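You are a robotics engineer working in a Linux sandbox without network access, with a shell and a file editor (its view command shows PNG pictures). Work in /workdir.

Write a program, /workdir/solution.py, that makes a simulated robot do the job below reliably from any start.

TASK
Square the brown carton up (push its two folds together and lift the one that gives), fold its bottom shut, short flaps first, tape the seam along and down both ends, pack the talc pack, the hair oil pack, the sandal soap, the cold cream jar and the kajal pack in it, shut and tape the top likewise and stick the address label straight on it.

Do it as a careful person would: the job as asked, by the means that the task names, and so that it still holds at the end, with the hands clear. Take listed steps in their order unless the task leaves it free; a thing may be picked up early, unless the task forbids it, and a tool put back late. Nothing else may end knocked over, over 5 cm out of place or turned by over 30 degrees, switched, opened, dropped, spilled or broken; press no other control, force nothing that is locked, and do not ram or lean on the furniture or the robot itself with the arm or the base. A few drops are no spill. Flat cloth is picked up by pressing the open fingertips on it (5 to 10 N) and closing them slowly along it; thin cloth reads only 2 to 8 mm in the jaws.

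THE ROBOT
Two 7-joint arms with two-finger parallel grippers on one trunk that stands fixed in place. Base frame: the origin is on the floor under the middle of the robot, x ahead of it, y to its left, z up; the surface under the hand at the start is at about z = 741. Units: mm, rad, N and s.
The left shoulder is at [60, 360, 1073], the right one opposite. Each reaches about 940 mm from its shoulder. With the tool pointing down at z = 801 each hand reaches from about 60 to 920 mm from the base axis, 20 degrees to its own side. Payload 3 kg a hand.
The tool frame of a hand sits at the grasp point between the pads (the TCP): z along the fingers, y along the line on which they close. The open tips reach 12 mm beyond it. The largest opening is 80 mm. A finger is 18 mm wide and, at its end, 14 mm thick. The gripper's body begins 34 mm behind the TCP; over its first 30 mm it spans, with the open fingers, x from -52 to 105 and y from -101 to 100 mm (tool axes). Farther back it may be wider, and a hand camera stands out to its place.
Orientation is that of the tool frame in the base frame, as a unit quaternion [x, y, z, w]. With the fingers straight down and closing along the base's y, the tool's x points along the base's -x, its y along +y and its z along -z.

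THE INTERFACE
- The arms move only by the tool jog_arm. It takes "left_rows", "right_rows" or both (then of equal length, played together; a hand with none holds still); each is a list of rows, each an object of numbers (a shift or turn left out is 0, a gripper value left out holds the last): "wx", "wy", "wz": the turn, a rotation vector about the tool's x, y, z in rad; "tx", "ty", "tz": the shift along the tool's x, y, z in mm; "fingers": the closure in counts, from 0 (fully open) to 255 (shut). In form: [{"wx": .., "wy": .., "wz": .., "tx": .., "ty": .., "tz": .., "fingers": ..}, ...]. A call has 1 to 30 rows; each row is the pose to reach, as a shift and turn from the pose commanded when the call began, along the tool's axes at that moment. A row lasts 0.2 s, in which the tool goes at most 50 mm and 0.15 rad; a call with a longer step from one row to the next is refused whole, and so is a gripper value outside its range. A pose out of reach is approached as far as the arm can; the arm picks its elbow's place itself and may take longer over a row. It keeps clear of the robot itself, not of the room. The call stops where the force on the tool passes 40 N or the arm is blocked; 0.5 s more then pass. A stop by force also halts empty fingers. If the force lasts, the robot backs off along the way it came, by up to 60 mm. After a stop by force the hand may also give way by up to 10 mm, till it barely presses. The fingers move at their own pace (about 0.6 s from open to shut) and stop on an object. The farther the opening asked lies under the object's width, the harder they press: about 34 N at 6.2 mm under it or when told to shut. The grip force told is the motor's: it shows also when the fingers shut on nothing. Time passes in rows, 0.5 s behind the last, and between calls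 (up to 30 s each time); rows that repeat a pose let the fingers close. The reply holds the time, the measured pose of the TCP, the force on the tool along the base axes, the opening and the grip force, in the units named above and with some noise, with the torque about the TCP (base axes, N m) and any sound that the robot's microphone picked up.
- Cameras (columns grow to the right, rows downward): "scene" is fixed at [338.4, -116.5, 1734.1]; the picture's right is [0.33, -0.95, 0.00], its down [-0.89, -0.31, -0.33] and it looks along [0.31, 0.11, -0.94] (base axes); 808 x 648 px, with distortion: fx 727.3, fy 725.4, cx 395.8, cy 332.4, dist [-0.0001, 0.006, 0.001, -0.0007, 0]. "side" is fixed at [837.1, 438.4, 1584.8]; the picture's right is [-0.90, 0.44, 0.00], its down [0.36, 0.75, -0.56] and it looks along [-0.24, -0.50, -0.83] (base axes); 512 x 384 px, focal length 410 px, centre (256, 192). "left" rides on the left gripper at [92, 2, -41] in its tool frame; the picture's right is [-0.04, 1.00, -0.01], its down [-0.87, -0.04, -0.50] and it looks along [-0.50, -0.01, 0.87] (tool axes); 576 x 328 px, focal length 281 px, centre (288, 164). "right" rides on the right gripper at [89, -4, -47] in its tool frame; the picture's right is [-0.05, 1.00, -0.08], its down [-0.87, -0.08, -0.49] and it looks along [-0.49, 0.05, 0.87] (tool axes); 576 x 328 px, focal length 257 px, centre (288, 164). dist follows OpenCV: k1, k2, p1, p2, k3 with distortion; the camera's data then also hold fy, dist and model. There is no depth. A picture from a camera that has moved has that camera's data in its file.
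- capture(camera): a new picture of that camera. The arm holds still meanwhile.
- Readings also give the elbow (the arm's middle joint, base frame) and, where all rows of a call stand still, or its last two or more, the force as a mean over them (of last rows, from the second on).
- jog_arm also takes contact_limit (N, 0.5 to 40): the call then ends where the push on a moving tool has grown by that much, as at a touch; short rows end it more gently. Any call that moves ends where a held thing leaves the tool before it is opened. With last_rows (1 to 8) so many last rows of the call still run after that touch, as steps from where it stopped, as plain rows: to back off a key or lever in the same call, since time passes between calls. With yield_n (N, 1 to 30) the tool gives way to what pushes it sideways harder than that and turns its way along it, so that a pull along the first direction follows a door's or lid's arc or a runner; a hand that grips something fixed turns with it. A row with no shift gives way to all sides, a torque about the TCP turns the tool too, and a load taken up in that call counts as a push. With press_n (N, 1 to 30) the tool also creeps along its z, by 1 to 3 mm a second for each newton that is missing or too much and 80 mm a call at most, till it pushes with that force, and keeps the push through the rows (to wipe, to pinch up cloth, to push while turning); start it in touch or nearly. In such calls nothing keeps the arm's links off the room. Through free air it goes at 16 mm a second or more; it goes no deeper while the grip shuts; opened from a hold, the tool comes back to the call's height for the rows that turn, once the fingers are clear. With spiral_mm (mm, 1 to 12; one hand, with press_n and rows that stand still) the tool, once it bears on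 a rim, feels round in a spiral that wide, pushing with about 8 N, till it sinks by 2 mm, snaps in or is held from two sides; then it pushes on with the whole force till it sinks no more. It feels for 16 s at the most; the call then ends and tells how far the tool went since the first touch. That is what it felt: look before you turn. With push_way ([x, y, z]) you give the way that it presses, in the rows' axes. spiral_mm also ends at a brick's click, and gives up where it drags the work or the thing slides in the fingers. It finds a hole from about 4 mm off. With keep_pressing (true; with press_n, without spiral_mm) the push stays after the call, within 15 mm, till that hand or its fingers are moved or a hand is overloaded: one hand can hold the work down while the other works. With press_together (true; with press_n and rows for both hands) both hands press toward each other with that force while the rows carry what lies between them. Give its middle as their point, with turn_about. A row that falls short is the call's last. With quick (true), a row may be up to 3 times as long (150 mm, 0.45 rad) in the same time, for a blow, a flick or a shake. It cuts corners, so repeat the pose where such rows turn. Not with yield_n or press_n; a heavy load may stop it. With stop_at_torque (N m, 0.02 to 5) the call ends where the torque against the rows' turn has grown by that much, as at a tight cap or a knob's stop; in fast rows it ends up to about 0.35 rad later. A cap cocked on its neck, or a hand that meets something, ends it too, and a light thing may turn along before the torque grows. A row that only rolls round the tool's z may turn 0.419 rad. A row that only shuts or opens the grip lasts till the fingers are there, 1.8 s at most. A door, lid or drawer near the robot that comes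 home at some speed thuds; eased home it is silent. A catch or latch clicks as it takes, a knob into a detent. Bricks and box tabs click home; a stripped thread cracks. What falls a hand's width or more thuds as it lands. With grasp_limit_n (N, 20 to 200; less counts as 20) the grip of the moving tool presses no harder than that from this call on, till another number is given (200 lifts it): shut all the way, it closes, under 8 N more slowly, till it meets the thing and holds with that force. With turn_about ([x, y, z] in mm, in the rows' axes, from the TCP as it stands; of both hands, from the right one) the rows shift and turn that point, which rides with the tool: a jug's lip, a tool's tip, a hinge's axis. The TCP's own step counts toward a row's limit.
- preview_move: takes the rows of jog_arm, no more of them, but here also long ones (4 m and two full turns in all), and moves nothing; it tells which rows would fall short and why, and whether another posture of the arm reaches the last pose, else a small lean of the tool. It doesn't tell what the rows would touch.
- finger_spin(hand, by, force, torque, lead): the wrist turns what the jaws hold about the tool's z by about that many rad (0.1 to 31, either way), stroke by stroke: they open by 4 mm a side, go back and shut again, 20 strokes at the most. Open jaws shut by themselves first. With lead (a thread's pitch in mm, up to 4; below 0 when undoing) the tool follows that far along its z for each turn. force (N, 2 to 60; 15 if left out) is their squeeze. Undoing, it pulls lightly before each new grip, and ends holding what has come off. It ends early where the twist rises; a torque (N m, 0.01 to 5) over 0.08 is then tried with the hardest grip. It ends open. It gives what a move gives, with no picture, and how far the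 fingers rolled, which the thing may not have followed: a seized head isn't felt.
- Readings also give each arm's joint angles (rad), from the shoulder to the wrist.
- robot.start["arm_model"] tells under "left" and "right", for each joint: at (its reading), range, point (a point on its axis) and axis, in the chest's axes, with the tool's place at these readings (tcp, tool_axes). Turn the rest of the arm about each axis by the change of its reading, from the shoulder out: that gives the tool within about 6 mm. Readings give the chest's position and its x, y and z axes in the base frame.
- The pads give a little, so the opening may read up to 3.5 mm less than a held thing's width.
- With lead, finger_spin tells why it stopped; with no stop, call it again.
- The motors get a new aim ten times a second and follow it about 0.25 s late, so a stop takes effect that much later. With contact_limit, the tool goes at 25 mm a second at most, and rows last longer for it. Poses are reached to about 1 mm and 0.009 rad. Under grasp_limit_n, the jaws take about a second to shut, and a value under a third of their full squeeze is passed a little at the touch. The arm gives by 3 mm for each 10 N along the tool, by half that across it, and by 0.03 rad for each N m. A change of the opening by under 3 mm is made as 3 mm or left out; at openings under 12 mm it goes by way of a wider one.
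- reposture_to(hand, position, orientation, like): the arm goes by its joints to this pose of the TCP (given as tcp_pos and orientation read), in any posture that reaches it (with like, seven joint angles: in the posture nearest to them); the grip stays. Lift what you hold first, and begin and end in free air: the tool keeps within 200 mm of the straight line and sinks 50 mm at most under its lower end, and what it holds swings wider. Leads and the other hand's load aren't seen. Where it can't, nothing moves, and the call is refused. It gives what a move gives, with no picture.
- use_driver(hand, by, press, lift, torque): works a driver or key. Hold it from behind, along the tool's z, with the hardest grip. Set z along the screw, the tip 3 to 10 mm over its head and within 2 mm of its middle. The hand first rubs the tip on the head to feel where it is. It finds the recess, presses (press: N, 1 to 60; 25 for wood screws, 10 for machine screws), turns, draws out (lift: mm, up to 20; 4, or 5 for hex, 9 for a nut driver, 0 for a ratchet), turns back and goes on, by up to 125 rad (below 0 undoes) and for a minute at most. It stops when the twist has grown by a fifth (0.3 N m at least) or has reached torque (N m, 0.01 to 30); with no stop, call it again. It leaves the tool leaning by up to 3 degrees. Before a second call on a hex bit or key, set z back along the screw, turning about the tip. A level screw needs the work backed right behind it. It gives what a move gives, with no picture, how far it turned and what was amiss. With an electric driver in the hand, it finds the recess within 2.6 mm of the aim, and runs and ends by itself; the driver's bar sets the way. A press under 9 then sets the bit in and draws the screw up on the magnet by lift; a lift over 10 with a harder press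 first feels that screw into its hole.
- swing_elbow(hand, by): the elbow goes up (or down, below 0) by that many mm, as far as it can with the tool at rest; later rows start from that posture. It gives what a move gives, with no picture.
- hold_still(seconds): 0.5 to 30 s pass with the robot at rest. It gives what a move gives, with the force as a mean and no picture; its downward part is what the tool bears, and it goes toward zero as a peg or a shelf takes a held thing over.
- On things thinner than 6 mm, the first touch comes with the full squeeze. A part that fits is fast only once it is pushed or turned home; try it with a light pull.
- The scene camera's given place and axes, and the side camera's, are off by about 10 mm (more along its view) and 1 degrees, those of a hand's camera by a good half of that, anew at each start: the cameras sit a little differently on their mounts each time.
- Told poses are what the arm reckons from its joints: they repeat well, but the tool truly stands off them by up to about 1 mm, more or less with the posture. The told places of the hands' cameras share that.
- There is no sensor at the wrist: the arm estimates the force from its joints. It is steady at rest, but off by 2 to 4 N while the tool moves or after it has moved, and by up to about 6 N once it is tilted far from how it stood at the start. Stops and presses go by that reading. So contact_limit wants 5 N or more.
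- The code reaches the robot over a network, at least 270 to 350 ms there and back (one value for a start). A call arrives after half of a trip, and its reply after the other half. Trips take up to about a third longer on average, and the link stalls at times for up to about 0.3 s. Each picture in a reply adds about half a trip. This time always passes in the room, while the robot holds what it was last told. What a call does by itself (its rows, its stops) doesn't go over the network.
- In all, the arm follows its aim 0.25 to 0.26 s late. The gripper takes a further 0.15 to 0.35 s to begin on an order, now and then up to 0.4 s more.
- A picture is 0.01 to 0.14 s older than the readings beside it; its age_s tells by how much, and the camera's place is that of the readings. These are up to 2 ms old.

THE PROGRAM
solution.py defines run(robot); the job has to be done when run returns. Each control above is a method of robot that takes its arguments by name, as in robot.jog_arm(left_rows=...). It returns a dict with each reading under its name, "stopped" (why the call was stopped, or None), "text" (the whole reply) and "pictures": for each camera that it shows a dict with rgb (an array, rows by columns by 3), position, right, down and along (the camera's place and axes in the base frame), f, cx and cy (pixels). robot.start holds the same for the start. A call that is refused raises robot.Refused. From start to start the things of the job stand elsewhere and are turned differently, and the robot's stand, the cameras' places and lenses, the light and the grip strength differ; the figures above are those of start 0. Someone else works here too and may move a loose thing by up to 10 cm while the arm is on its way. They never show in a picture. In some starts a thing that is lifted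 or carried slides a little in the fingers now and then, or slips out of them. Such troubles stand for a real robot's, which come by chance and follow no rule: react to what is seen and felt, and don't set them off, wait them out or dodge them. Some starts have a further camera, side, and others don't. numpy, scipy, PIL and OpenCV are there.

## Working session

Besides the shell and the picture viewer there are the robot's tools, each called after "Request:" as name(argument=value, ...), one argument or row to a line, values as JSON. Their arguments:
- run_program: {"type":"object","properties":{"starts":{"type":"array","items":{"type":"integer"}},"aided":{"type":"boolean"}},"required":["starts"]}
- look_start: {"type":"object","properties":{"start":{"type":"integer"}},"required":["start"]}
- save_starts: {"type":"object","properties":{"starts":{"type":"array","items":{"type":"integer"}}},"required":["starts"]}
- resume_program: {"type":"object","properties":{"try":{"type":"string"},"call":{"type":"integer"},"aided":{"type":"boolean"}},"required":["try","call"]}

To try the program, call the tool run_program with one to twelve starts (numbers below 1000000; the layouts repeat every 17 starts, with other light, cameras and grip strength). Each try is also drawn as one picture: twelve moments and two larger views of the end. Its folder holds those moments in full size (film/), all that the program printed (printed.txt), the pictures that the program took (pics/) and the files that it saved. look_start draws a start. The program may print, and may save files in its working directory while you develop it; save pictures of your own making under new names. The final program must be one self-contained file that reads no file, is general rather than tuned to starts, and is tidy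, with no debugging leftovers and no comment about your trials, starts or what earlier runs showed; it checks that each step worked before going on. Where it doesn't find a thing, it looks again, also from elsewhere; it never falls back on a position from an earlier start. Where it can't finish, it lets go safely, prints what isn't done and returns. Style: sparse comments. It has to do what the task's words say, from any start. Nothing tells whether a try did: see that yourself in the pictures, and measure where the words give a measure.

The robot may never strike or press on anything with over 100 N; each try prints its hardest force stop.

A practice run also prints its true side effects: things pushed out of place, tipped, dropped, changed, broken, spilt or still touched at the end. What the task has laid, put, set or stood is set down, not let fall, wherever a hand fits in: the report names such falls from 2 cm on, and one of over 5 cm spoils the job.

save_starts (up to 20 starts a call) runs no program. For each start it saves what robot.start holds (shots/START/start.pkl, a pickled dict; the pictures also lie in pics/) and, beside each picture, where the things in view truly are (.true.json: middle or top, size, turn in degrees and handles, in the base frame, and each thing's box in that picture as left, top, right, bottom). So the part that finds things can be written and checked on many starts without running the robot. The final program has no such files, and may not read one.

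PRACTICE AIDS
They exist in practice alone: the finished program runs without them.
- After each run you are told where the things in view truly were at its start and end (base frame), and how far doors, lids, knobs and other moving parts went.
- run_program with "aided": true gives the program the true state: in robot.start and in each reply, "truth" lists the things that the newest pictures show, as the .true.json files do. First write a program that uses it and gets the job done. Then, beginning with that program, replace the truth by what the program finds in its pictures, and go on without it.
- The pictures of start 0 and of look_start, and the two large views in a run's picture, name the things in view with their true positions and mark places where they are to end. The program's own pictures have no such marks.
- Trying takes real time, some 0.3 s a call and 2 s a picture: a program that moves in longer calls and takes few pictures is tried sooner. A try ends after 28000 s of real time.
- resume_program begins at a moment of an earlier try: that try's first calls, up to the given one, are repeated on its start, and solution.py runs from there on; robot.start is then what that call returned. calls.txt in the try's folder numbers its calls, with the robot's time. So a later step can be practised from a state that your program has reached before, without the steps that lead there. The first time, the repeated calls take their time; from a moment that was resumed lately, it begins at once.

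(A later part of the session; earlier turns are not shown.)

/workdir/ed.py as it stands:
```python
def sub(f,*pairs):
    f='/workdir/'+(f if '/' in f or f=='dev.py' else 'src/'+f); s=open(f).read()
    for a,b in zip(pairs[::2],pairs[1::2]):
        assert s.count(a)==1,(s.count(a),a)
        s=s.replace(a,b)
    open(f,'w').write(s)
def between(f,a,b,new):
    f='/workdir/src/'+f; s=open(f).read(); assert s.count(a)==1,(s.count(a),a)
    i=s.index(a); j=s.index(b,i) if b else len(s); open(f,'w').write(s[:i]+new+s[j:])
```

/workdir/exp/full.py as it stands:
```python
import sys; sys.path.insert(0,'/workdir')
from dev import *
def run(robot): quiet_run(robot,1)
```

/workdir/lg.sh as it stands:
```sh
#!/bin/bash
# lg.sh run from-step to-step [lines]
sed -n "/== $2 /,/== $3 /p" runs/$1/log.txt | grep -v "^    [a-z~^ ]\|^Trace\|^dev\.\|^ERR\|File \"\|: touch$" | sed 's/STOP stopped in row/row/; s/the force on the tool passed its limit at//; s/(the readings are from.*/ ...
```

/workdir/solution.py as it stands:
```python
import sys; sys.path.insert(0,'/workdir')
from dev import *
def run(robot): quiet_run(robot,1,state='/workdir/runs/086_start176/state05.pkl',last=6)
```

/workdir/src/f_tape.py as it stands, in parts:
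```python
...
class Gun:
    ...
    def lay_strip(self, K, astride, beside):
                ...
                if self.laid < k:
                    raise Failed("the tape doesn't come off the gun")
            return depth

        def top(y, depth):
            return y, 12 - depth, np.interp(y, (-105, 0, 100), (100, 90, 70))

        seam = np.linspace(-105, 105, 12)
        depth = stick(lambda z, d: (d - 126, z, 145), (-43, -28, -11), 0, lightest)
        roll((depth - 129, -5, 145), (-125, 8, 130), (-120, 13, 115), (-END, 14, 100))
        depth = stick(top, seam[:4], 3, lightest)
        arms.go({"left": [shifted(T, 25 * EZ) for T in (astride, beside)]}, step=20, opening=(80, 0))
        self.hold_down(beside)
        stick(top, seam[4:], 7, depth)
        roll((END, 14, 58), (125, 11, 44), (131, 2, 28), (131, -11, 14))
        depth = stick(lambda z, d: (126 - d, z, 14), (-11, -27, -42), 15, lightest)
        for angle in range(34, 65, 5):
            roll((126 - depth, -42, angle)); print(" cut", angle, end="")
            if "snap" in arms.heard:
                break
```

```bash
cd /workdir && W=330 ./lg.sh 089_start176 5 7 40
```

```text
== 5 tape the bottom [169] 394s real 0
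 [182] see carton 644 -280 50 [174 0 44 89 45 88] q85 e(-0.4 1.2 -0.5) a90 bb44 fb44 lb86 rb86
 [184] see tape gun 650 -691 5 [0] q94 e(0.5 -0.8 0.4)
 [189] slid gun [-1.5 0.6 4. -1. 0.4 2.9] 21.2
 hold 17 [ 1.2 2.4 22.5]
 (-1 -67) -43:-1:1 [201] slid gun [ 0.7 -1.1 0.6 0.1 -3.5 -0.5] 20.8
 -28:-1:2 (-1 -60) (0 -70) -11:0:3 [205] slid gun [-0.7 0.3 -1.1 -0.2 2.5 0.7] 21.3
 -105:0:4 -86:1:5 -67:1:6 -48:1:7 hold 17 [ 2.9 3.7 21.2]
 -29:1:8 -10:1:9 10:1:10 29:1:11 48:1:12 67:1:13 86:1:14 105:1:15 (-1 30) (0 30) (1 34) (2 42) -11:2:16 -27:2:17 (2 51) -42:2:18 [232] slid gun [-1.7 -1. 0.3 -0.8 2.4 0.3] 20.4
 cut 34 cut 39 cut 44 cut 49 cut 54 [237] 529.3 jog_arm R [ 496.2 -159.1 1052.4] F[-0.6 0.9 -1.2] w22.4 heard: snap
 cut 59 [242] slid gun [-0.8 0.9 3.4 -0.1 -2.7 -0.9] 20.7
 [244] slid gun [ 0.7 -0.3 -2.3 -1.2 0.8 2.2] 21.1
 [252] see carton 645 -281 50 [174 1 93 90 90 90] q85 e(-0.4 -0.7 -1.1) a90 
== 6 turn the carton over [252] 564s real 197
 [267] see carton 643 -279 84 [174 1 95 91 91 83] q80 e(0.2 -0.0 -0.2) a90 
 [287] see carton 645 -280 92 [100 0 2 0 2 1] q89 e(0.6 -0.1 0.4) a90 
The parcel is packed, taped and labelled.
END 651.2 280
```

```bash
cd /workdir && python3 - <<'E'
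from ed import *
sub('f_tape.py','(-43, -28, -11), 0, lightest)','(-43, -28, -11), 0, lightest - 2)','range(34, 65, 5)','range(34, 70, 5)')
E
cp exp/full.py solution.py
```

```text
(no output)
```

Request:
run_program(
  starts=[187,189,191,192,194,195,196,197,198,201,202,203],
  aided=true,
)

```text
start 187: the program ran to its end; ended at 1401 s after 612 calls; force stops 0; side effects: none; picture: runs/090_start187/film.png
truly, at the start (base frame, mm): brown carton middle [653.0, -157.0, 743.0], turned -77.0 degrees; talc pack middle [709.0, 51.0, 756.0], turned -160.0 degrees; brown carton inside top [612.0, -167.0, 820.0], turned -77.0 degrees; hair oil pack middle [850.0, 19.0, 759.0], turned 152.0 degrees; sandal soap middle [587.0, 30.0, 754.0], turned -2.0 degrees; cold cream jar middle [589.0, 223.0, 757.0], turned 78.0 degrees; kajal pack middle [625.0, 121.0, 751.0], turned 98.0 degrees; address label middle [821.0, 178.0, 816.0], turned -95.0 degrees; brown carton back bottom flap middle [603.0, -323.0, 752.0], turned to 0.0 degrees (shut 90.0, open 0.0); brown carton front bottom flap middle [569.0, -177.0, 743.0], turned to 0.0 degrees (shut 90.0, open 0.0); brown carton left bottom flap middle [565.0, -142.0, 750.0], turned to 0.0 degrees (shut 90.0, open 0.0); brown carton right bottom flap middle [615.0, -356.0, 746.0], turned to -0.0 degrees (shut 90.0, open 0.0); brown carton back wall middle [687.0, -303.0, 752.0], turned to 178.0 degrees (shut 90.0, open 0.0); brown carton left wall middle [645.0, -123.0, 750.0], turned to 2.0 degrees (shut 90.0, open 0.0); brown carton back top flap middle [771.0, -284.0, 752.0], turned to 0.0 degrees (shut 90.0, open 0.0); brown carton front top flap middle [737.0, -138.0, 743.0], turned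 to 0.0 degrees (shut 90.0, open 0.0)
truly, at the end (base frame, mm): brown carton middle [654.0, -163.0, 791.0], turned -9.0 degrees; talc pack middle [714.0, -247.0, 763.0], turned -101.0 degrees; brown carton inside top [643.0, -239.0, 749.0], turned -9.0 degrees; hair oil pack middle [575.0, -217.0, 766.0], turned -100.0 degrees; kajal pack middle [702.0, -245.0, 787.0], turned 79.0 degrees; address label middle [649.0, -209.0, 841.0], turned -99.0 degrees; brown carton back top flap middle [639.0, -277.0, 839.0], turned to 90.2 degrees (shut 90.0, open 0.0); brown carton left top flap middle [571.0, -228.0, 836.0], turned to 89.9 degrees (shut 90.0, open 0.0); brown carton back wall middle [633.0, -315.0, 791.0], turned to 90.8 degrees (shut 90.0, open 0.0); brown carton left wall middle [533.0, -223.0, 791.0], turned to 89.2 degrees (shut 90.0, open 0.0)
truly, parts that move: brown carton back bottom flap turns from 90 (shut) to 0 (open) degrees: 0 at the start, 0 to 90.3 on the way, 90 at the end; brown carton front bottom flap turns from 90 (shut) to 0 (open) degrees: 0 at the start, 0 to 90.3 on the way, 90 at the end; brown carton left bottom flap turns from 90 (shut) to 0 (open) degrees: 0 at the start, 0 to 101 on the way, 89.7 at the end; brown carton right bottom flap turns from 90 (shut) to 0 (open) degrees: -0 at the start, -0 to 103.4 on the way, 89.7 at the end; brown carton back wall turns from 90 (shut) to 0 (open) degrees: 178 at the start, 47.7 to 178 on the way, 90.8 at the end; brown carton left wall turns from 90 (shut) to 0 (open) degrees: 2 at the start, 2 to 132.3 on the way, 89.2 at the end; brown carton back top flap turns from 90 (shut) to 0 (open) degrees: 0 at the start, -43.8 to 90.3 on the way, 90.2 at the end; brown carton front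 top flap turns from 90 (shut) to 0 (open) degrees: 0 at the start, -34.8 to 90.3 on the way, 90.2 at the end
END 1400.8 1418

start 189: the program ran to its end; ended at 1593 s after 688 calls; force stops 0; side effects: none; picture: runs/090_start189/film.png
truly, at the start (base frame, mm): brown carton middle [727.0, -17.0, 732.0], turned -100.0 degrees; talc pack middle [886.0, 201.0, 744.0], turned -164.0 degrees; brown carton inside top [685.0, -10.0, 809.0], turned -100.0 degrees; hair oil pack middle [556.0, 155.0, 747.0], turned -70.0 degrees; sandal soap middle [542.0, 331.0, 743.0], turned 0.0 degrees; cold cream jar middle [632.0, 384.0, 748.0], turned 25.0 degrees; kajal pack middle [672.0, 253.0, 740.0], turned 150.0 degrees; address label middle [774.0, 313.0, 805.0], turned -83.0 degrees; brown carton back bottom flap middle [616.0, -150.0, 741.0], turned to 0.0 degrees (shut 90.0, open 0.0); brown carton right bottom flap middle [614.0, -185.0, 735.0], turned to -0.0 degrees (shut 90.0, open 0.0); brown carton back wall middle [701.0, -165.0, 741.0], turned to 178.0 degrees (shut 90.0, open 0.0); brown carton right wall middle [695.0, -200.0, 735.0], turned to 2.0 degrees (shut 90.0, open 0.0); brown carton front bottom flap middle [642.0, -3.0, 732.0], turned to 0.0 degrees (shut 90.0, open 0.0); brown carton back top flap middle [786.0, -180.0, 741.0], turned to 0.0 degrees (shut 90.0, open 0.0); brown carton left bottom flap middle [652.0, 31.0, 739.0], turned to 0.0 degrees (shut 90.0, open 0.0); brown carton right top flap middle [776.0, -214.0, 735.0], turned to -0.0 degrees (shut 90.0, open 0.0)
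truly, at the end (base frame, mm): brown carton middle [655.0, -122.0, 780.0], turned -9.0 degrees; talc pack middle [712.0, -209.0, 752.0], turned -104.0 degrees; brown carton inside top [643.0, -198.0, 738.0], turned -9.0 degrees; hair oil pack middle [574.0, -178.0, 754.0], turned -99.0 degrees; sandal soap middle [641.0, -188.0, 746.0], turned 81.0 degrees; kajal pack middle [700.0, -205.0, 775.0], turned -102.0 degrees; address label middle [653.0, -168.0, 830.0], turned -100.0 degrees; brown carton back top flap middle [637.0, -236.0, 828.0], turned to 90.2 degrees (shut 90.0, open 0.0); brown carton back wall middle [631.0, -274.0, 780.0], turned to 90.2 degrees (shut 90.0, open 0.0); brown carton left top flap middle [570.0, -186.0, 825.0], turned to 89.9 degrees (shut 90.0, open 0.0)
truly, parts that move: brown carton back bottom flap turns from 90 (shut) to 0 (open) degrees: 0 at the start, 0 to 90.3 on the way, 90 at the end; brown carton right bottom flap turns from 90 (shut) to 0 (open) degrees: -0 at the start, -0 to 100.4 on the way, 89.7 at the end; brown carton back wall turns from 90 (shut) to 0 (open) degrees: 178 at the start, 47.8 to 178 on the way, 90.2 at the end; brown carton right wall turns from 90 (shut) to 0 (open) degrees: 2 at the start, 2 to 132.2 on the way, 89.8 at the end; brown carton front bottom flap turns from 90 (shut) to 0 (open) degrees: 0 at the start, 0 to 90.3 on the way, 90 at the end; brown carton back top flap turns from 90 (shut) to 0 (open) degrees: 0 at the start, -43.5 to 90.3 on the way, 90.2 at the end; brown carton left bottom flap turns from 90 (shut) to 0 (open) degrees: 0 at the start, 0 to 102.9 on the way, 89.7 at the end; brown carton right top flap turns from 90 (shut) to 0 (open) degrees: -0 at the start, -33.7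 to 100.9 on the way, 89.9 at the end
END 1592.4 1534

start 191: the program ran to its end; ended at 953 s after 413 calls; force stops 0; side effects: none; picture: runs/090_start191/film.png
truly, at the start (base frame, mm): brown carton middle [670.0, -121.0, 737.0], turned -79.0 degrees; talc pack middle [907.0, 118.0, 749.0], turned -110.0 degrees; brown carton inside top [628.0, -128.0, 813.0], turned -79.0 degrees; hair oil pack middle [716.0, 118.0, 752.0], turned 161.0 degrees; sandal soap middle [595.0, 196.0, 748.0], turned 97.0 degrees; cold cream jar middle [675.0, 288.0, 751.0], turned -22.0 degrees; kajal pack middle [595.0, 92.0, 745.0], turned -94.0 degrees; address label middle [817.0, 278.0, 810.0], turned -76.0 degrees; brown carton back bottom flap middle [613.0, -284.0, 746.0], turned to 0.0 degrees (shut 90.0, open 0.0); brown carton front bottom flap middle [585.0, -137.0, 737.0], turned to 0.0 degrees (shut 90.0, open 0.0); brown carton left bottom flap middle [582.0, -101.0, 743.0], turned to 0.0 degrees (shut 90.0, open 0.0); brown carton back wall middle [698.0, -268.0, 746.0], turned to 178.0 degrees (shut 90.0, open 0.0); brown carton left wall middle [663.0, -86.0, 743.0], turned to 2.0 degrees (shut 90.0, open 0.0); brown carton back top flap middle [782.0, -252.0, 746.0], turned to 0.0 degrees (shut 90.0, open 0.0); brown carton front top flap middle [755.0, -104.0, 737.0], turned to 0.0 degrees (shut 90.0, open 0.0); brown carton left top flap middle [744.0, -71.0, 743.0], turned to 0.0 degrees (shut 90.0, open 0.0)
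truly, at the end (base frame, mm): brown carton middle [738.0, -271.0, 785.0], turned -83.0 degrees; talc pack middle [677.0, -347.0, 757.0], turned -174.0 degrees; brown carton inside top [662.0, -280.0, 743.0], turned -83.0 degrees; hair oil pack middle [661.0, -209.0, 759.0], turned -173.0 degrees; sandal soap middle [610.0, -76.0, 748.0], turned 13.0 degrees; cold cream jar middle [675.0, 288.0, 751.0], turned -22.0 degrees; kajal pack middle [595.0, 92.0, 745.0], turned -94.0 degrees; address label middle [817.0, 278.0, 810.0], turned -76.0 degrees; brown carton back top flap middle [564.0, -293.0, 864.0], turned to -35.1 degrees (shut 90.0, open 0.0); brown carton right top flap middle [679.0, -413.0, 861.0], turned to -33.8 degrees (shut 90.0, open 0.0); brown carton right wall middle [676.0, -392.0, 785.0], turned to 89.6 degrees (shut 90.0, open 0.0); brown carton back wall middle [586.0, -290.0, 785.0], turned to 90.4 degrees (shut 90.0, open 0.0); brown carton right bottom flap middle [671.0, -354.0, 740.0], turned to 89.8 degrees (shut 90.0, open 0.0)
truly, parts that move: brown carton back bottom flap turns from 90 (shut) to 0 (open) degrees: 0 at the start, 0 to 90.3 on the way, 90.1 at the end; brown carton front bottom flap turns from 90 (shut) to 0 (open) degrees: 0 at the start, 0 to 90.3 on the way, 90.1 at the end; brown carton left bottom flap turns from 90 (shut) to 0 (open) degrees: 0 at the start, 0 to 101.2 on the way, 89.8 at the end; brown carton back wall turns from 90 (shut) to 0 (open) degrees: 178 at the start, 48 to 178 on the way, 90.4 at the end; brown carton left wall turns from 90 (shut) to 0 (open) degrees: 2 at the start, 2 to 132 on the way, 89.6 at the end; brown carton back top flap turns from 90 (shut) to 0 (open) degrees: 0 at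 the start, -35.2 to 0.7 on the way, -35.1 at the end; brown carton front top flap turns from 90 (shut) to 0 (open) degrees: 0 at the start, -34.5 to 0.4 on the way, -34.4 at the end; brown carton left top flap turns from 90 (shut) to 0 (open) degrees: 0 at the start, -33.6 to 0 on the way, -33.6 at the end
Trying to pack the sandal soap: what the right hand held has slipped out.
Trying to pack the sandal soap: a move was stopped: out of reach.
Trying to pack the sandal soap: a move was stopped: out of reach.
Trying to pack the sandal soap: a move was stopped: out of reach.
Not done: pack the sandal soap; pack the cold cream jar; pack the kajal pack; raise the long flaps; fold the t
END 952.4 846

start 192: the program ran to its end; ended at 1558 s after 686 calls; force stops 0; side effects: none; picture: runs/090_start192/film.png
truly, at the start (base frame, mm): brown carton middle [691.0, -49.0, 737.0], turned -92.0 degrees; talc pack middle [832.0, 181.0, 750.0], turned 18.0 degrees; brown carton inside top [649.0, -48.0, 814.0], turned -92.0 degrees; hair oil pack middle [704.0, 165.0, 753.0], turned -66.0 degrees; sandal soap middle [546.0, 186.0, 749.0], turned -97.0 degrees; cold cream jar middle [554.0, 362.0, 751.0], turned -12.0 degrees; kajal pack middle [608.0, 247.0, 745.0], turned 86.0 degrees; address label middle [777.0, 315.0, 810.0], turned -80.0 degrees; brown carton back bottom flap middle [600.0, -197.0, 746.0], turned to 0.0 degrees (shut 90.0, open 0.0); brown carton front bottom flap middle [605.0, -47.0, 737.0], turned to 0.0 degrees (shut 90.0, open 0.0); brown carton left bottom flap middle [610.0, -12.0, 743.0], turned to 0.0 degrees (shut 90.0, open 0.0); brown carton right bottom flap middle [603.0, -232.0, 740.0], turned to -0.0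 degrees (shut 90.0, open 0.0); brown carton back wall middle [687.0, -199.0, 746.0], turned to 178.0 degrees (shut 90.0, open 0.0); brown carton left wall middle [692.0, -14.0, 743.0], turned to 2.0 degrees (shut 90.0, open 0.0); brown carton right wall middle [686.0, -235.0, 740.0], turned to 2.0 degrees (shut 90.0, open 0.0); label feeder middle [803.0, 320.0, 773.0], turned -80.0 degrees
truly, at the end (base frame, mm): brown carton middle [653.0, -138.0, 785.0], turned -9.0 degrees; talc pack middle [713.0, -227.0, 757.0], turned 79.0 degrees; brown carton inside top [641.0, -214.0, 743.0], turned -9.0 degrees; hair oil pack middle [575.0, -196.0, 760.0], turned -101.0 degrees; sandal soap middle [639.0, -204.0, 752.0], turned -99.0 degrees; address label middle [650.0, -182.0, 835.0], turned -98.0 degrees; brown carton back top flap middle [639.0, -252.0, 833.0], turned to 90.2 degrees (shut 90.0, open 0.0); brown carton back wall middle [633.0, -290.0, 785.0], turned to 91.4 degrees (shut 90.0, open 0.0); brown carton left top flap middle [570.0, -202.0, 829.0], turned to 89.9 degrees (shut 90.0, open 0.0); brown carton left wall middle [533.0, -197.0, 785.0], turned to 88.6 degrees (shut 90.0, open 0.0)
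truly, parts that move: brown carton back bottom flap turns from 90 (shut) to 0 (open) degrees: 0 at the start, 0 to 90.3 on the way, 90 at the end; brown carton front bottom flap turns from 90 (shut) to 0 (open) degrees: 0 at the start, 0 to 90.3 on the way, 90 at the end; brown carton left bottom flap turns from 90 (shut) to 0 (open) degrees: 0 at the start, 0 to 100.5 on the way, 89.7 at the end; brown carton right bottom flap turns from 90 (shut) to 0 (open) degrees: -0 at the start, -0 to 103.6 on the way, 89.7 at the end; brown carton back wall turns from 90 (shut) to 0 (open) degrees: 178 at the start, 48.1 to 178 on the way, 91.4 at the end; brown carton left wall turns from 90 (shut) to 0 (open) degrees: 2 at the start, 2 to 131.9 on the way, 88.6 at the end; brown carton right wall turns from 90 (shut) to 0 (open) degrees: 2 at the start, 2 to 131.9 on the way, 88.6 at the end; brown carton left top flap turns from 90 (shut) to 0 (open) degrees: 0 at the start, -34.1 to 101 on the way, 89.9 at the end
END 1558.1 1515

start 194: the program ran to its end; ended at 90 s after 45 calls; force stops 0; side effects: none; picture: runs/090_start194/film.png
truly, at the start (base frame, mm): brown carton middle [765.0, -148.0, 737.0], turned -85.0 degrees; talc pack middle [827.0, 97.0, 750.0], turned -69.0 degrees; brown carton inside top [723.0, -152.0, 813.0], turned -85.0 degrees; hair oil pack middle [616.0, 118.0, 753.0], turned -37.0 degrees; sandal soap middle [632.0, 276.0, 748.0], turned -76.0 degrees; cold cream jar middle [728.0, 206.0, 753.0], turned 129.0 degrees; kajal pack middle [648.0, 29.0, 745.0], turned 6.0 degrees; address label middle [844.0, 243.0, 810.0], turned -75.0 degrees; brown carton front bottom flap middle [679.0, -155.0, 737.0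], turned to 0.0 degrees (shut 90.0, open 0.0); brown carton left bottom flap middle [680.0, -120.0, 743.0], turned to 0.0 degrees (shut 90.0, open 0.0); brown carton back bottom flap middle [692.0, -305.0, 746.0], turned to 0.0 degrees (shut 90.0, open 0.0); brown carton left wall middle [762.0, -113.0, 743.0], turned to 2.0 degrees (shut 90.0, open 0.0); brown carton back wall middle [778.0, -298.0, 746.0], turned to 178.0 degrees (shut 90.0, open 0.0); brown carton left top flap middle [844.0, -106.0, 743.0], turned to 0.0 degrees (shut 90.0, open 0.0); brown carton front top flap middle [851.0, -141.0, 737.0], turned to 0.0 degrees (shut 90.0, open 0.0); brown carton back top flap middle [864.0, -290.0, 746.0], turned to 0.0 degrees (shut 90.0, open 0.0)
truly, at the end (base frame, mm): brown carton middle [765.0, -148.0, 737.0], turned -85.0 degrees; talc pack middle [827.0, 97.0, 750.0], turned -69.0 degrees; brown carton inside top [723.0, -152.0, 813.0], turned -85.0 degrees; hair oil pack middle [616.0, 118.0, 753.0], turned -37.0 degrees; sandal soap middle [632.0, 276.0, 748.0], turned -76.0 degrees; cold cream jar middle [728.0, 206.0, 753.0], turned 129.0 degrees; kajal pack middle [648.0, 29.0, 745.0], turned 6.0 degrees; address label middle [844.0, 243.0, 810.0], turned -75.0 degrees
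truly, parts that move: brown carton front bottom flap turns from 90 (shut) to 0 (open) degrees: 0 at the start, 0 to 0 on the way, 0 at the end; brown carton left bottom flap turns from 90 (shut) to 0 (open) degrees: 0 at the start, 0 to 0 on the way, 0 at the end; brown carton back bottom flap turns from 90 (shut) to 0 (open) degrees: 0 at the start, 0 to 0 on the way, 0 at the end; brown carton left wall turns from 90 (shut) to 0 (open) degrees: 2 at the start, 2 to 2 on the way, 2 at the end; brown carton back wall turns from 90 (shut) to 0 (open) degrees: 178 at the start, 178 to 178 on the way, 178 at the end; brown carton left top flap turns from 90 (shut) to 0 (open) degrees: 0 at the start, 0 to 0 on the way, 0 at the end; brown carton front top flap turns from 90 (shut) to 0 (open) degrees: 0 at the start, 0 to 0 on the way, 0 at the end; brown carton back top flap turns from 90 (shut) to 0 (open) degrees: 0 at the start, 0 to 0 on the way, 0 at the end
Trying to lay the tape gun aside: the right hand can't reach [ 863. -572.  765.].
Trying to lay the tape gun aside: the right hand can't reach [ 864. -571.  765.].
Trying to lay the tape gun aside: the right hand can't reach [ 864. -571.  765.].
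Trying to lay the tape gun aside: the right hand can't reach [ 864. -571.  765.].
Not done: lay the tape gun aside; square the carton up; stand it bottom up; fold the bottom shut; tape the bot
END 89.3 69

start 195: the program ran to its end; ended at 1590 s after 684 calls; force stops 0; side effects: none; picture: runs/090_start195/film.png
truly, at the start (base frame, mm): brown carton middle [700.0, -268.0, 750.0], turned -95.0 degrees; talc pack middle [660.0, 11.0, 762.0], turned -129.0 degrees; brown carton inside top [658.0, -264.0, 827.0], turned -95.0 degrees; hair oil pack middle [567.0, -2.0, 765.0], turned 84.0 degrees; sandal soap middle [558.0, 145.0, 761.0], turned -151.0 degrees; cold cream jar middle [703.0, 192.0, 767.0], turned -105.0 degrees; kajal pack middle [803.0, -15.0, 758.0], turned 118.0 degrees; address label middle [795.0, 130.0, 823.0], turned -86.0 degrees; brown carton back bottom flap middle [601.0, -409.0, 759.0], turned to 0.0 degrees (shut 90.0, open 0.0); brown carton back wall middle [687.0, -417.0, 759.0], turned to 178.0 degrees (shut 90.0, open 0.0); brown carton front bottom flap middle [614.0, -260.0, 750.0], turned to 0.0 degrees (shut 90.0, open 0.0); brown carton left bottom flap middle [621.0, -225.0, 756.0], turned to 0.0 degrees (shut 90.0, open 0.0); brown carton back top flap middle [773.0, -424.0, 759.0], turned to 0.0 degrees (shut 90.0, open 0.0); brown carton left wall middle [703.0, -233.0, 756.0], turned to 2.0 degrees (shut 90.0, open 0.0); rack shelf middle [527.0, 828.0, 755.0], turned -86.0 degrees; brown carton front top flap middle [786.0, -275.0, 750.0], turned to 0.0 degrees (shut 90.0, open 0.0)
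truly, at the end (base frame, mm): brown carton middle [653.0, -163.0, 798.0], turned -9.0 degrees; talc pack middle [709.0, -250.0, 770.0], turned -101.0 degrees; brown carton inside top [641.0, -238.0, 756.0], turned -9.0 degrees; hair oil pack middle [573.0, -216.0, 773.0], turned 79.0 degrees; sandal soap middle [635.0, -230.0, 765.0], turned -100.0 degrees; cold cream jar middle [635.0, -227.0, 796.0], turned -66.0 degrees; kajal pack middle [699.0, -246.0, 793.0], turned -101.0 degrees; address label middle [650.0, -206.0, 848.0], turned -99.0 degrees; brown carton back top flap middle [635.0, -277.0, 846.0], turned to 90.2 degrees (shut 90.0, open 0.0); brown carton back wall middle [629.0, -314.0, 798.0], turned to 90.2 degrees (shut 90.0, open 0.0); brown carton left top flap middle [568.0, -227.0, 842.0], turned to 89.9 degrees (shut 90.0, open 0.0); brown carton left wall middle [531.0, -221.0, 798.0], turned to 89.8 degrees (shut 90.0, open 0.0)
truly, parts that move: brown carton back bottom flap turns from 90 (shut) to 0 (open) degrees: 0 at the start, 0 to 90.3 on the way, 90 at the end; brown carton back wall turns from 90 (shut) to 0 (open) degrees: 178 at the start, 47.7 to 178 on the way, 90.2 at the end; brown carton front bottom flap turns from 90 (shut) to 0 (open) degrees: 0 at the start, 0 to 90.3 on the way, 90 at the end; brown carton left bottom flap turns from 90 (shut) to 0 (open) degrees: 0 at the start, 0 to 100.7 on the way, 89.7 at the end; brown carton back top flap turns from 90 (shut) to 0 (open) degrees: 0 at the start, -42.3 to 90.3 on the way, 90.2 at the end; brown carton left wall turns from 90 (shut) to 0 (open) degrees: 2 at the start, 2 to 132.3 on the way, 89.8 at the end; brown carton front top flap turns from 90 (shut) to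 0 (open) degrees: 0 at the start, -35.3 to 90.3 on the way, 90.2 at the end; brown carton left top flap turns from 90 (shut) to 0 (open) degrees: 0 at the start, -34.4 to 101.3 on the way, 89.9 at the end
Trying to pack the cold cream jar: what the right hand held has slipped out.
END 1589.3 1532

start 196: the program ran to its end; ended at 1533 s after 669 calls; force stops 0; side effects: none; picture: runs/090_start196/film.png
truly, at the start (base frame, mm): brown carton middle [776.0, -249.0, 747.0], turned -113.0 degrees; talc pack middle [752.0, 19.0, 760.0], turned 51.0 degrees; brown carton inside top [737.0, -233.0, 824.0], turned -113.0 degrees; hair oil pack middle [631.0, 11.0, 763.0], turned 12.0 degrees; sandal soap middle [868.0, -16.0, 758.0], turned -178.0 degrees; cold cream jar middle [755.0, -89.0, 763.0], turned 119.0 degrees; kajal pack middle [729.0, 224.0, 755.0], turned 92.0 degrees; address label middle [868.0, 94.0, 820.0], turned -69.0 degrees; brown carton back bottom flap middle [638.0, -354.0, 756.0], turned to 0.0 degrees (shut 90.0, open 0.0); brown carton right bottom flap middle [628.0, -388.0, 750.0], turned to -0.0 degrees (shut 90.0, open 0.0); label feeder middle [892.0, 104.0, 783.0], turned -69.0 degrees; brown carton front bottom flap middle [696.0, -216.0, 747.0], turned to 0.0 degrees (shut 90.0, open 0.0); brown carton left bottom flap middle [713.0, -185.0, 754.0], turned to 0.0 degrees (shut 90.0, open 0.0); brown carton back wall middle [718.0, -387.0, 756.0], turned to 178.0 degrees (shut 90.0, open 0.0); brown carton left wall middle [789.0, -217.0, 754.0], turned to 2.0 degrees (shut 90.0, open 0.0)
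truly, at the end (base frame, mm): brown carton middle [653.0, -163.0, 795.0], turned -9.0 degrees; talc pack middle [712.0, -247.0, 767.0], turned 80.0 degrees; brown carton inside top [642.0, -238.0, 753.0], turned -9.0 degrees; hair oil pack middle [573.0, -217.0, 770.0], turned 80.0 degrees; sandal soap middle [639.0, -231.0, 762.0], turned -99.0 degrees; cold cream jar middle [637.0, -227.0, 793.0], turned 177.0 degrees; kajal pack middle [702.0, -246.0, 791.0], turned 80.0 degrees; address label middle [649.0, -209.0, 845.0], turned -98.0 degrees; brown carton back top flap middle [638.0, -277.0, 843.0], turned to 90.2 degrees (shut 90.0, open 0.0); brown carton left top flap middle [570.0, -227.0, 840.0], turned to 89.9 degrees (shut 90.0, open 0.0); brown carton back wall middle [633.0, -315.0, 795.0], turned to 91.1 degrees (shut 90.0, open 0.0); brown carton left wall middle [532.0, -222.0, 795.0], turned to 88.9 degrees (shut 90.0, open 0.0)
truly, parts that move: brown carton back bottom flap turns from 90 (shut) to 0 (open) degrees: 0 at the start, 0 to 90.3 on the way, 90 at the end; brown carton right bottom flap turns from 90 (shut) to 0 (open) degrees: -0 at the start, -0 to 104.2 on the way, 89.7 at the end; brown carton front bottom flap turns from 90 (shut) to 0 (open) degrees: 0 at the start, 0 to 90.3 on the way, 90 at the end; brown carton left bottom flap turns from 90 (shut) to 0 (open) degrees: 0 at the start, 0 to 102 on the way, 89.7 at the end; brown carton back wall turns from 90 (shut) to 0 (open) degrees: 178 at the start, 47.7 to 178 on the way, 91.1 at the end; brown carton left wall turns from 90 (shut) to 0 (open) degrees: 2 at the start, 2 to 132.3 on the way, 88.9 at the end; brown carton left top flap turns from 90 (shut) to 0 (open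) degrees: 0 at the start, -34.2 to 102.3 on the way, 89.9 at the end; brown carton front top flap turns from 90 (shut) to 0 (open) degrees: 0 at the start, -35.3 to 90.3 on the way, 90.2 at the end
END 1532.3 1513

start 197: the program ran to its end; ended at 97 s after 44 calls; force stops 0; side effects: none; picture: runs/090_start197/film.png
truly, at the start (base frame, mm): brown carton middle [721.0, -200.0, 744.0], turned -64.0 degrees; talc pack middle [601.0, 55.0, 757.0], turned 178.0 degrees; brown carton inside top [683.0, -218.0, 820.0], turned -64.0 degrees; hair oil pack middle [744.0, 24.0, 760.0], turned -99.0 degrees; sandal soap middle [639.0, -43.0, 755.0], turned -102.0 degrees; cold cream jar middle [717.0, 139.0, 759.0], turned -98.0 degrees; kajal pack middle [878.0, 25.0, 752.0], turned -158.0 degrees; address label middle [817.0, 159.0, 817.0], turned -75.0 degrees; brown carton left bottom flap middle [631.0, -203.0, 750.0], turned to 0.0 degrees (shut 90.0, open 0.0); brown carton front bottom flap middle [643.0, -237.0, 744.0], turned to 0.0 degrees (shut 90.0, open 0.0); label feeder middle [842.0, 165.0, 779.0], turned -75.0 degrees; brown carton left wall middle [705.0, -168.0, 750.0], turned to 2.0 degrees (shut 90.0, open 0.0); brown carton back bottom flap middle [707.0, -372.0, 753.0], turned to 0.0 degrees (shut 90.0, open 0.0); brown carton back wall middle [785.0, -335.0, 753.0], turned to 178.0 degrees (shut 90.0, open 0.0); brown carton left top flap middle [780.0, -132.0, 750.0], turned to 0.0 degrees (shut 90.0, open 0.0); brown carton front top flap middle [799.0, -162.0, 744.0], turned to 0.0 degrees (shut 90.0, open 0.0)
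truly, at the end (base frame, mm): brown carton middle [721.0, -200.0, 744.0], turned -64.0 degrees; talc pack middle [601.0, 55.0, 757.0], turned 178.0 degrees; brown carton inside top [683.0, -218.0, 820.0], turned -64.0 degrees; hair oil pack middle [744.0, 24.0, 760.0], turned -99.0 degrees; sandal soap middle [639.0, -43.0, 755.0], turned -102.0 degrees; cold cream jar middle [717.0, 139.0, 759.0], turned -98.0 degrees; kajal pack middle [878.0, 25.0, 752.0], turned -158.0 degrees; address label middle [817.0, 159.0, 817.0], turned -75.0 degrees; green nail polish middle [667.0, 723.0, 780.0], turned -75.0 degrees
truly, parts that move: brown carton left bottom flap turns from 90 (shut) to 0 (open) degrees: 0 at the start, 0 to 0 on the way, 0 at the end; brown carton front bottom flap turns from 90 (shut) to 0 (open) degrees: 0 at the start, 0 to 0 on the way, 0 at the end; brown carton left wall turns from 90 (shut) to 0 (open) degrees: 2 at the start, 2 to 2 on the way, 2 at the end; brown carton back bottom flap turns from 90 (shut) to 0 (open) degrees: 0 at the start, 0 to 0 on the way, 0 at the end; brown carton back wall turns from 90 (shut) to 0 (open) degrees: 178 at the start, 178 to 178 on the way, 178 at the end; brown carton left top flap turns from 90 (shut) to 0 (open) degrees: 0 at the start, 0 to 0 on the way, 0 at the end; brown carton front top flap turns from 90 (shut) to 0 (open) degrees: 0 at the start, 0 to 0 on the way, 0 at the end; brown carton right bottom flap turns from 90 (shut) to 0 (open) degrees: -0 at the start, -0 to -0 on the way, -0 at the end
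Trying to lay the tape gun aside: the right hand can't reach [ 838. -600.  772.].
Trying to lay the tape gun aside: the right hand can't reach [ 838. -600.  772.].
Trying to lay the tape gun aside: the right hand can't reach [ 838. -600.  772.].
Trying to lay the tape gun aside: the right hand can't reach [ 838. -600.  772.].
Not done: lay the tape gun aside; square the carton up; stand it bottom up; fold the bottom shut; tape the bot
END 96.5 71

start 198: the program ran to its end; ended at 1215 s after 552 calls; force stops 0; side effects: none; picture: runs/090_start198/film.png
truly, at the start (base frame, mm): brown carton middle [766.0, -186.0, 735.0], turned -102.0 degrees; talc pack middle [652.0, 193.0, 749.0], turned -105.0 degrees; brown carton inside top [724.0, -178.0, 812.0], turned -102.0 degrees; hair oil pack middle [638.0, 47.0, 752.0], turned -121.0 degrees; sandal soap middle [746.0, 90.0, 748.0], turned -70.0 degrees; cold cream jar middle [760.0, 238.0, 751.0], turned 52.0 degrees; kajal pack middle [826.0, 2.0, 744.0], turned -104.0 degrees; address label middle [865.0, 155.0, 809.0], turned -71.0 degrees; brown carton back bottom flap middle [650.0, -315.0, 745.0], turned to 0.0 degrees (shut 90.0, open 0.0); brown carton front bottom flap middle [681.0, -169.0, 735.0], turned to 0.0 degrees (shut 90.0, open 0.0); brown carton right bottom flap middle [647.0, -351.0, 738.0], turned to -0.0 degrees (shut 90.0, open 0.0); brown carton left bottom flap middle [692.0, -135.0, 742.0], turned to 0.0 degrees (shut 90.0, open 0.0); brown carton back wall middle [735.0, -333.0, 745.0], turned to 178.0 degrees (shut 90.0, open 0.0); brown carton left wall middle [773.0, -152.0, 742.0], turned to 2.0 degrees (shut 90.0, open 0.0); label feeder middle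 [890.0, 163.0, 771.0], turned -71.0 degrees; brown carton back top flap middle [819.0, -351.0, 745.0], turned to 0.0 degrees (shut 90.0, open 0.0)
truly, at the end (base frame, mm): brown carton middle [738.0, -271.0, 784.0], turned -83.0 degrees; talc pack middle [679.0, -350.0, 757.0], turned -173.0 degrees; brown carton inside top [662.0, -281.0, 741.0], turned -83.0 degrees; hair oil pack middle [660.0, -208.0, 760.0], turned -173.0 degrees; sandal soap middle [670.0, -275.0, 751.0], turned -172.0 degrees; cold cream jar middle [672.0, -274.0, 783.0], turned 38.0 degrees; kajal pack middle [861.0, -42.0, 744.0], turned -100.0 degrees; address label middle [865.0, 155.0, 809.0], turned -71.0 degrees; brown carton back top flap middle [564.0, -294.0, 863.0], turned to -35.3 degrees (shut 90.0, open 0.0); brown carton right top flap middle [679.0, -413.0, 860.0], turned to -33.8 degrees (shut 90.0, open 0.0); brown carton back wall middle [586.0, -291.0, 784.0], turned to 90.2 degrees (shut 90.0, open 0.0); brown carton right wall middle [676.0, -392.0, 784.0], turned to 89.8 degrees (shut 90.0, open 0.0); red tape gun middle [684.0, -557.0, 763.0], turned -14.0 degrees; brown carton right bottom flap middle [671.0, -354.0, 739.0], turned to 89.8 degrees (shut 90.0, open 0.0)
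truly, parts that move: brown carton back bottom flap turns from 90 (shut) to 0 (open) degrees: 0 at the start, 0 to 90.3 on the way, 90.1 at the end; brown carton front bottom flap turns from 90 (shut) to 0 (open) degrees: 0 at the start, 0 to 90.3 on the way, 90 at the end; brown carton right bottom flap turns from 90 (shut) to 0 (open) degrees: -0 at the start, -0 to 102.6 on the way, 89.8 at the end; brown carton left bottom flap turns from 90 (shut) to 0 (open) degrees: 0 at the start, 0 to 100.9 on the way, 89.8 at the end; brown carton back wall turns from 90 (shut) to 0 (open) degrees: 178 at the start, 47.6 to 178 on the way, 90.2 at the end; brown carton left wall turns from 90 (shut) to 0 (open) degrees: 2 at the start, 2 to 132.4 on the way, 89.8 at the end; brown carton back top flap turns from 90 (shut) to 0 (open) degrees: 0 at the start, -35.4 to 1.8 on the way, -35.3 at the end; brown carton left top flap turns from 90 (shut) to 0 (open) degrees: 0 at the start, -34.1 to 0 on the way, -34.1 at the end
Trying to tape the bottom: the tape isn't down all along.
Trying to tape the bottom: what the right hand held has slipped out.
Trying to pack the kajal pack: no hand gets at the kajal pack.
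Trying to pack the kajal pack: no hand gets at the kajal pack.
Trying to pack the kajal pack: no hand gets at the kajal pack.
Trying to pack the kajal pack: no hand gets at the kajal pack.
END 1214.7 1147

start 201: the program ran to its end; ended at 1649 s after 723 calls; force stops 0; side effects: none; picture: runs/090_start201/film.png
truly, at the start (base frame, mm): brown carton middle [717.0, -241.0, 734.0], turned -99.0 degrees; talc pack middle [871.0, -22.0, 749.0], turned 4.0 degrees; brown carton inside top [675.0, -234.0, 811.0], turned -99.0 degrees; hair oil pack middle [681.0, -21.0, 752.0], turned 75.0 degrees; sandal soap middle [763.0, -19.0, 747.0], turned -100.0 degrees; cold cream jar middle [623.0, 105.0, 750.0], turned -47.0 degrees; kajal pack middle [699.0, 149.0, 743.0], turned 87.0 degrees; address label middle [790.0, 111.0, 808.0], turned -88.0 degrees; brown carton back bottom flap middle [608.0, -374.0, 743.0], turned to 0.0 degrees (shut 90.0, open 0.0); brown carton back wall middle [693.0, -388.0, 743.0], turned to 178.0 degrees (shut 90.0, open 0.0); brown carton right bottom flap middle [606.0, -410.0, 737.0], turned to -0.0 degrees (shut 90.0, open 0.0); brown carton front bottom flap middle [632.0, -227.0, 734.0], turned to 0.0 degrees (shut 90.0, open 0.0); brown carton right wall middle [687.0, -423.0, 737.0], turned to 2.0 degrees (shut 90.0, open 0.0); brown carton left bottom flap middle [641.0, -193.0, 741.0], turned to 0.0 degrees (shut 90.0, open 0.0); brown carton left wall middle [723.0, -206.0, 741.0], turned to 2.0 degrees (shut 90.0, open 0.0); brown carton back top flap middle [778.0, -402.0, 743.0], turned to 0.0 degrees (shut 90.0, open 0.0)
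truly, at the end (base frame, mm): brown carton middle [657.0, -164.0, 782.0], turned -9.0 degrees; talc pack middle [718.0, -250.0, 756.0], turned 79.0 degrees; brown carton inside top [645.0, -240.0, 740.0], turned -9.0 degrees; hair oil pack middle [577.0, -215.0, 759.0], turned 79.0 degrees; sandal soap middle [641.0, -230.0, 750.0], turned -101.0 degrees; cold cream jar middle [640.0, -226.0, 782.0], turned 30.0 degrees; kajal pack middle [705.0, -246.0, 782.0], turned 79.0 degrees; address label middle [651.0, -208.0, 832.0], turned -99.0 degrees; brown carton back top flap middle [639.0, -278.0, 830.0], turned to 90.2 degrees (shut 90.0, open 0.0); brown carton left top flap middle [573.0, -228.0, 827.0], turned to 89.9 degrees (shut 90.0, open 0.0); brown carton back wall middle [633.0, -316.0, 782.0], turned to 90.3 degrees (shut 90.0, open 0.0); brown carton left wall middle [535.0, -222.0, 782.0], turned to 89.7 degrees (shut 90.0, open 0.0)
truly, parts that move: brown carton back bottom flap turns from 90 (shut) to 0 (open) degrees: 0 at the start, 0 to 90.3 on the way, 90 at the end; brown carton back wall turns from 90 (shut) to 0 (open) degrees: 178 at the start, 48.2 to 178 on the way, 90.3 at the end; brown carton right bottom flap turns from 90 (shut) to 0 (open) degrees: -0 at the start, -0 to 100.8 on the way, 89.7 at the end; brown carton front bottom flap turns from 90 (shut) to 0 (open) degrees: 0 at the start, 0 to 90.3 on the way, 90 at the end; brown carton right wall turns from 90 (shut) to 0 (open) degrees: 2 at the start, 2 to 131.8 on the way, 89.7 at the end; brown carton left bottom flap turns from 90 (shut) to 0 (open) degrees: 0 at the start, 0 to 100.5 on the way, 89.7 at the end; brown carton left wall turns from 90 (shut) to 0 (open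) degrees: 2 at the start, 2 to 100.2 on the way, 89.7 at the end; brown carton back top flap turns from 90 (shut) to 0 (open) degrees: 0 at the start, -42.8 to 90.3 on the way, 90.2 at the end
END 1648.5 1582

start 202: the program ran to its end; ended at 1634 s after 711 calls; force stops 0; side effects: none; picture: runs/090_start202/film.png
truly, at the start (base frame, mm): brown carton middle [790.0, -258.0, 749.0], turned -116.0 degrees; talc pack middle [838.0, -14.0, 762.0], turned -93.0 degrees; brown carton inside top [752.0, -240.0, 826.0], turned -116.0 degrees; hair oil pack middle [698.0, -21.0, 765.0], turned 0.0 degrees; sandal soap middle [735.0, 184.0, 760.0], turned 83.0 degrees; cold cream jar middle [642.0, 89.0, 765.0], turned 98.0 degrees; kajal pack middle [659.0, -151.0, 757.0], turned 79.0 degrees; address label middle [865.0, 118.0, 822.0], turned -98.0 degrees; brown carton back bottom flap middle [647.0, -356.0, 758.0], turned to 0.0 degrees (shut 90.0, open 0.0); brown carton right bottom flap middle [635.0, -389.0, 751.0], turned to -0.0 degrees (shut 90.0, open 0.0); brown carton back wall middle [725.0, -393.0, 758.0], turned to 178.0 degrees (shut 90.0, open 0.0); brown carton right wall middle [710.0, -425.0, 751.0], turned to 2.0 degrees (shut 90.0, open 0.0); brown carton front bottom flap middle [713.0, -221.0, 749.0], turned to 0.0 degrees (shut 90.0, open 0.0); brown carton left bottom flap middle [731.0, -191.0, 755.0], turned to 0.0 degrees (shut 90.0, open 0.0); brown carton back top flap middle [803.0, -431.0, 758.0], turned to 0.0 degrees (shut 90.0, open 0.0); brown carton right top flap middle [784.0, -461.0, 751.0], turned to -0.0 degrees (shut 90.0, open 0.0)
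truly, at the end (base frame, mm): brown carton middle [654.0, -163.0, 797.0], turned -9.0 degrees; talc pack middle [716.0, -236.0, 769.0], turned 80.0 degrees; brown carton inside top [643.0, -239.0, 755.0], turned -9.0 degrees; hair oil pack middle [576.0, -207.0, 772.0], turned 80.0 degrees; address label middle [650.0, -208.0, 847.0], turned -99.0 degrees; brown carton back top flap middle [639.0, -278.0, 845.0], turned to 90.2 degrees (shut 90.0, open 0.0); brown carton left top flap middle [571.0, -228.0, 841.0], turned to 89.9 degrees (shut 90.0, open 0.0); brown carton back wall middle [634.0, -316.0, 797.0], turned to 91.0 degrees (shut 90.0, open 0.0); brown carton left wall middle [533.0, -223.0, 797.0], turned to 89.0 degrees (shut 90.0, open 0.0)
truly, parts that move: brown carton back bottom flap turns from 90 (shut) to 0 (open) degrees: 0 at the start, 0 to 90.3 on the way, 90 at the end; brown carton right bottom flap turns from 90 (shut) to 0 (open) degrees: -0 at the start, -0 to 102.8 on the way, 89.7 at the end; brown carton back wall turns from 90 (shut) to 0 (open) degrees: 178 at the start, 47.9 to 178 on the way, 91 at the end; brown carton right wall turns from 90 (shut) to 0 (open) degrees: 2 at the start, 2 to 132.1 on the way, 89 at the end; brown carton front bottom flap turns from 90 (shut) to 0 (open) degrees: 0 at the start, 0 to 90.3 on the way, 90 at the end; brown carton left bottom flap turns from 90 (shut) to 0 (open) degrees: 0 at the start, 0 to 100.6 on the way, 89.7 at the end; brown carton back top flap turns from 90 (shut) to 0 (open) degrees: 0 at the start, -44.3 to 90.3 on the way, 90.2 at the end; brown carton right top flap turns from 90 (shut) to 0 (open) degrees: -0 at the start, -33.7 to 103.6 on the way, 89.9 at the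 end
Trying to pack the hair oil pack: the right hand has missed its hold.
END 1634.2 1559

start 203: the program ran to its end; ended at 1530 s after 679 calls; force stops 0; side effects: none; picture: runs/090_start203/film.png
truly, at the start (base frame, mm): brown carton middle [713.0, -111.0, 741.0], turned -94.0 degrees; talc pack middle [845.0, 101.0, 754.0], turned 51.0 degrees; brown carton inside top [671.0, -108.0, 818.0], turned -94.0 degrees; hair oil pack middle [723.0, 94.0, 757.0], turned -94.0 degrees; sandal soap middle [644.0, 115.0, 752.0], turned -86.0 degrees; cold cream jar middle [572.0, 238.0, 757.0], turned 158.0 degrees; kajal pack middle [550.0, 136.0, 749.0], turned -165.0 degrees; address label middle [755.0, 240.0, 815.0], turned -73.0 degrees; brown carton back bottom flap middle [616.0, -254.0, 750.0], turned to 0.0 degrees (shut 90.0, open 0.0); label feeder middle [780.0, 247.0, 777.0], turned -73.0 degrees; brown carton front bottom flap middle [627.0, -105.0, 741.0], turned to 0.0 degrees (shut 90.0, open 0.0); brown carton back wall middle [702.0, -261.0, 750.0], turned to 178.0 degrees (shut 90.0, open 0.0); brown carton left bottom flap middle [634.0, -70.0, 748.0], turned to 0.0 degrees (shut 90.0, open 0.0); brown carton left wall middle [716.0, -76.0, 748.0], turned to 2.0 degrees (shut 90.0, open 0.0); brown carton back top flap middle [788.0, -267.0, 750.0], turned to 0.0 degrees (shut 90.0, open 0.0); brown carton front top flap middle [799.0, -118.0, 741.0], turned to 0.0 degrees (shut 90.0, open 0.0)
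truly, at the end (base frame, mm): brown carton middle [655.0, -164.0, 789.0], turned -9.0 degrees; talc pack middle [713.0, -252.0, 761.0], turned 78.0 degrees; brown carton inside top [643.0, -240.0, 747.0], turned -9.0 degrees; hair oil pack middle [576.0, -218.0, 764.0], turned -102.0 degrees; sandal soap middle [640.0, -231.0, 756.0], turned 80.0 degrees; cold cream jar middle [640.0, -229.0, 787.0], turned -163.0 degrees; kajal pack middle [698.0, -253.0, 785.0], turned -102.0 degrees; address label middle [650.0, -208.0, 839.0], turned -99.0 degrees; brown carton back top flap middle [637.0, -278.0, 837.0], turned to 90.2 degrees (shut 90.0, open 0.0); brown carton left top flap middle [570.0, -228.0, 834.0], turned to 89.9 degrees (shut 90.0, open 0.0); brown carton back wall middle [630.0, -316.0, 789.0], turned to 90.1 degrees (shut 90.0, open 0.0); brown carton left wall middle [532.0, -222.0, 789.0], turned to 89.9 degrees (shut 90.0, open 0.0); red tape gun middle [731.0, -470.0, 768.0], turned -37.0 degrees
truly, parts that move: brown carton back bottom flap turns from 90 (shut) to 0 (open) degrees: 0 at the start, 0 to 90.3 on the way, 90 at the end; brown carton front bottom flap turns from 90 (shut) to 0 (open) degrees: 0 at the start, 0 to 90.3 on the way, 90 at the end; brown carton back wall turns from 90 (shut) to 0 (open) degrees: 178 at the start, 47.7 to 178 on the way, 90.1 at the end; brown carton left bottom flap turns from 90 (shut) to 0 (open) degrees: 0 at the start, 0 to 101.1 on the way, 89.7 at the end; brown carton left wall turns from 90 (shut) to 0 (open) degrees: 2 at the start, 2 to 132.3 on the way, 89.9 at the end; brown carton back top flap turns from 90 (shut) to 0 (open) degrees: 0 at the start, -43.1 to 90.3 on the way, 90.2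 at the end; brown carton front top flap turns from 90 (shut) to 0 (open) degrees: 0 at the start, -35.3 to 90.3 on the way, 90.2 at the end; brown carton left top flap turns from 90 (shut) to 0 (open) degrees: 0 at the start, -33.7 to 101.2 on the way, 89.9 at the end
END 1530.1 1480
```

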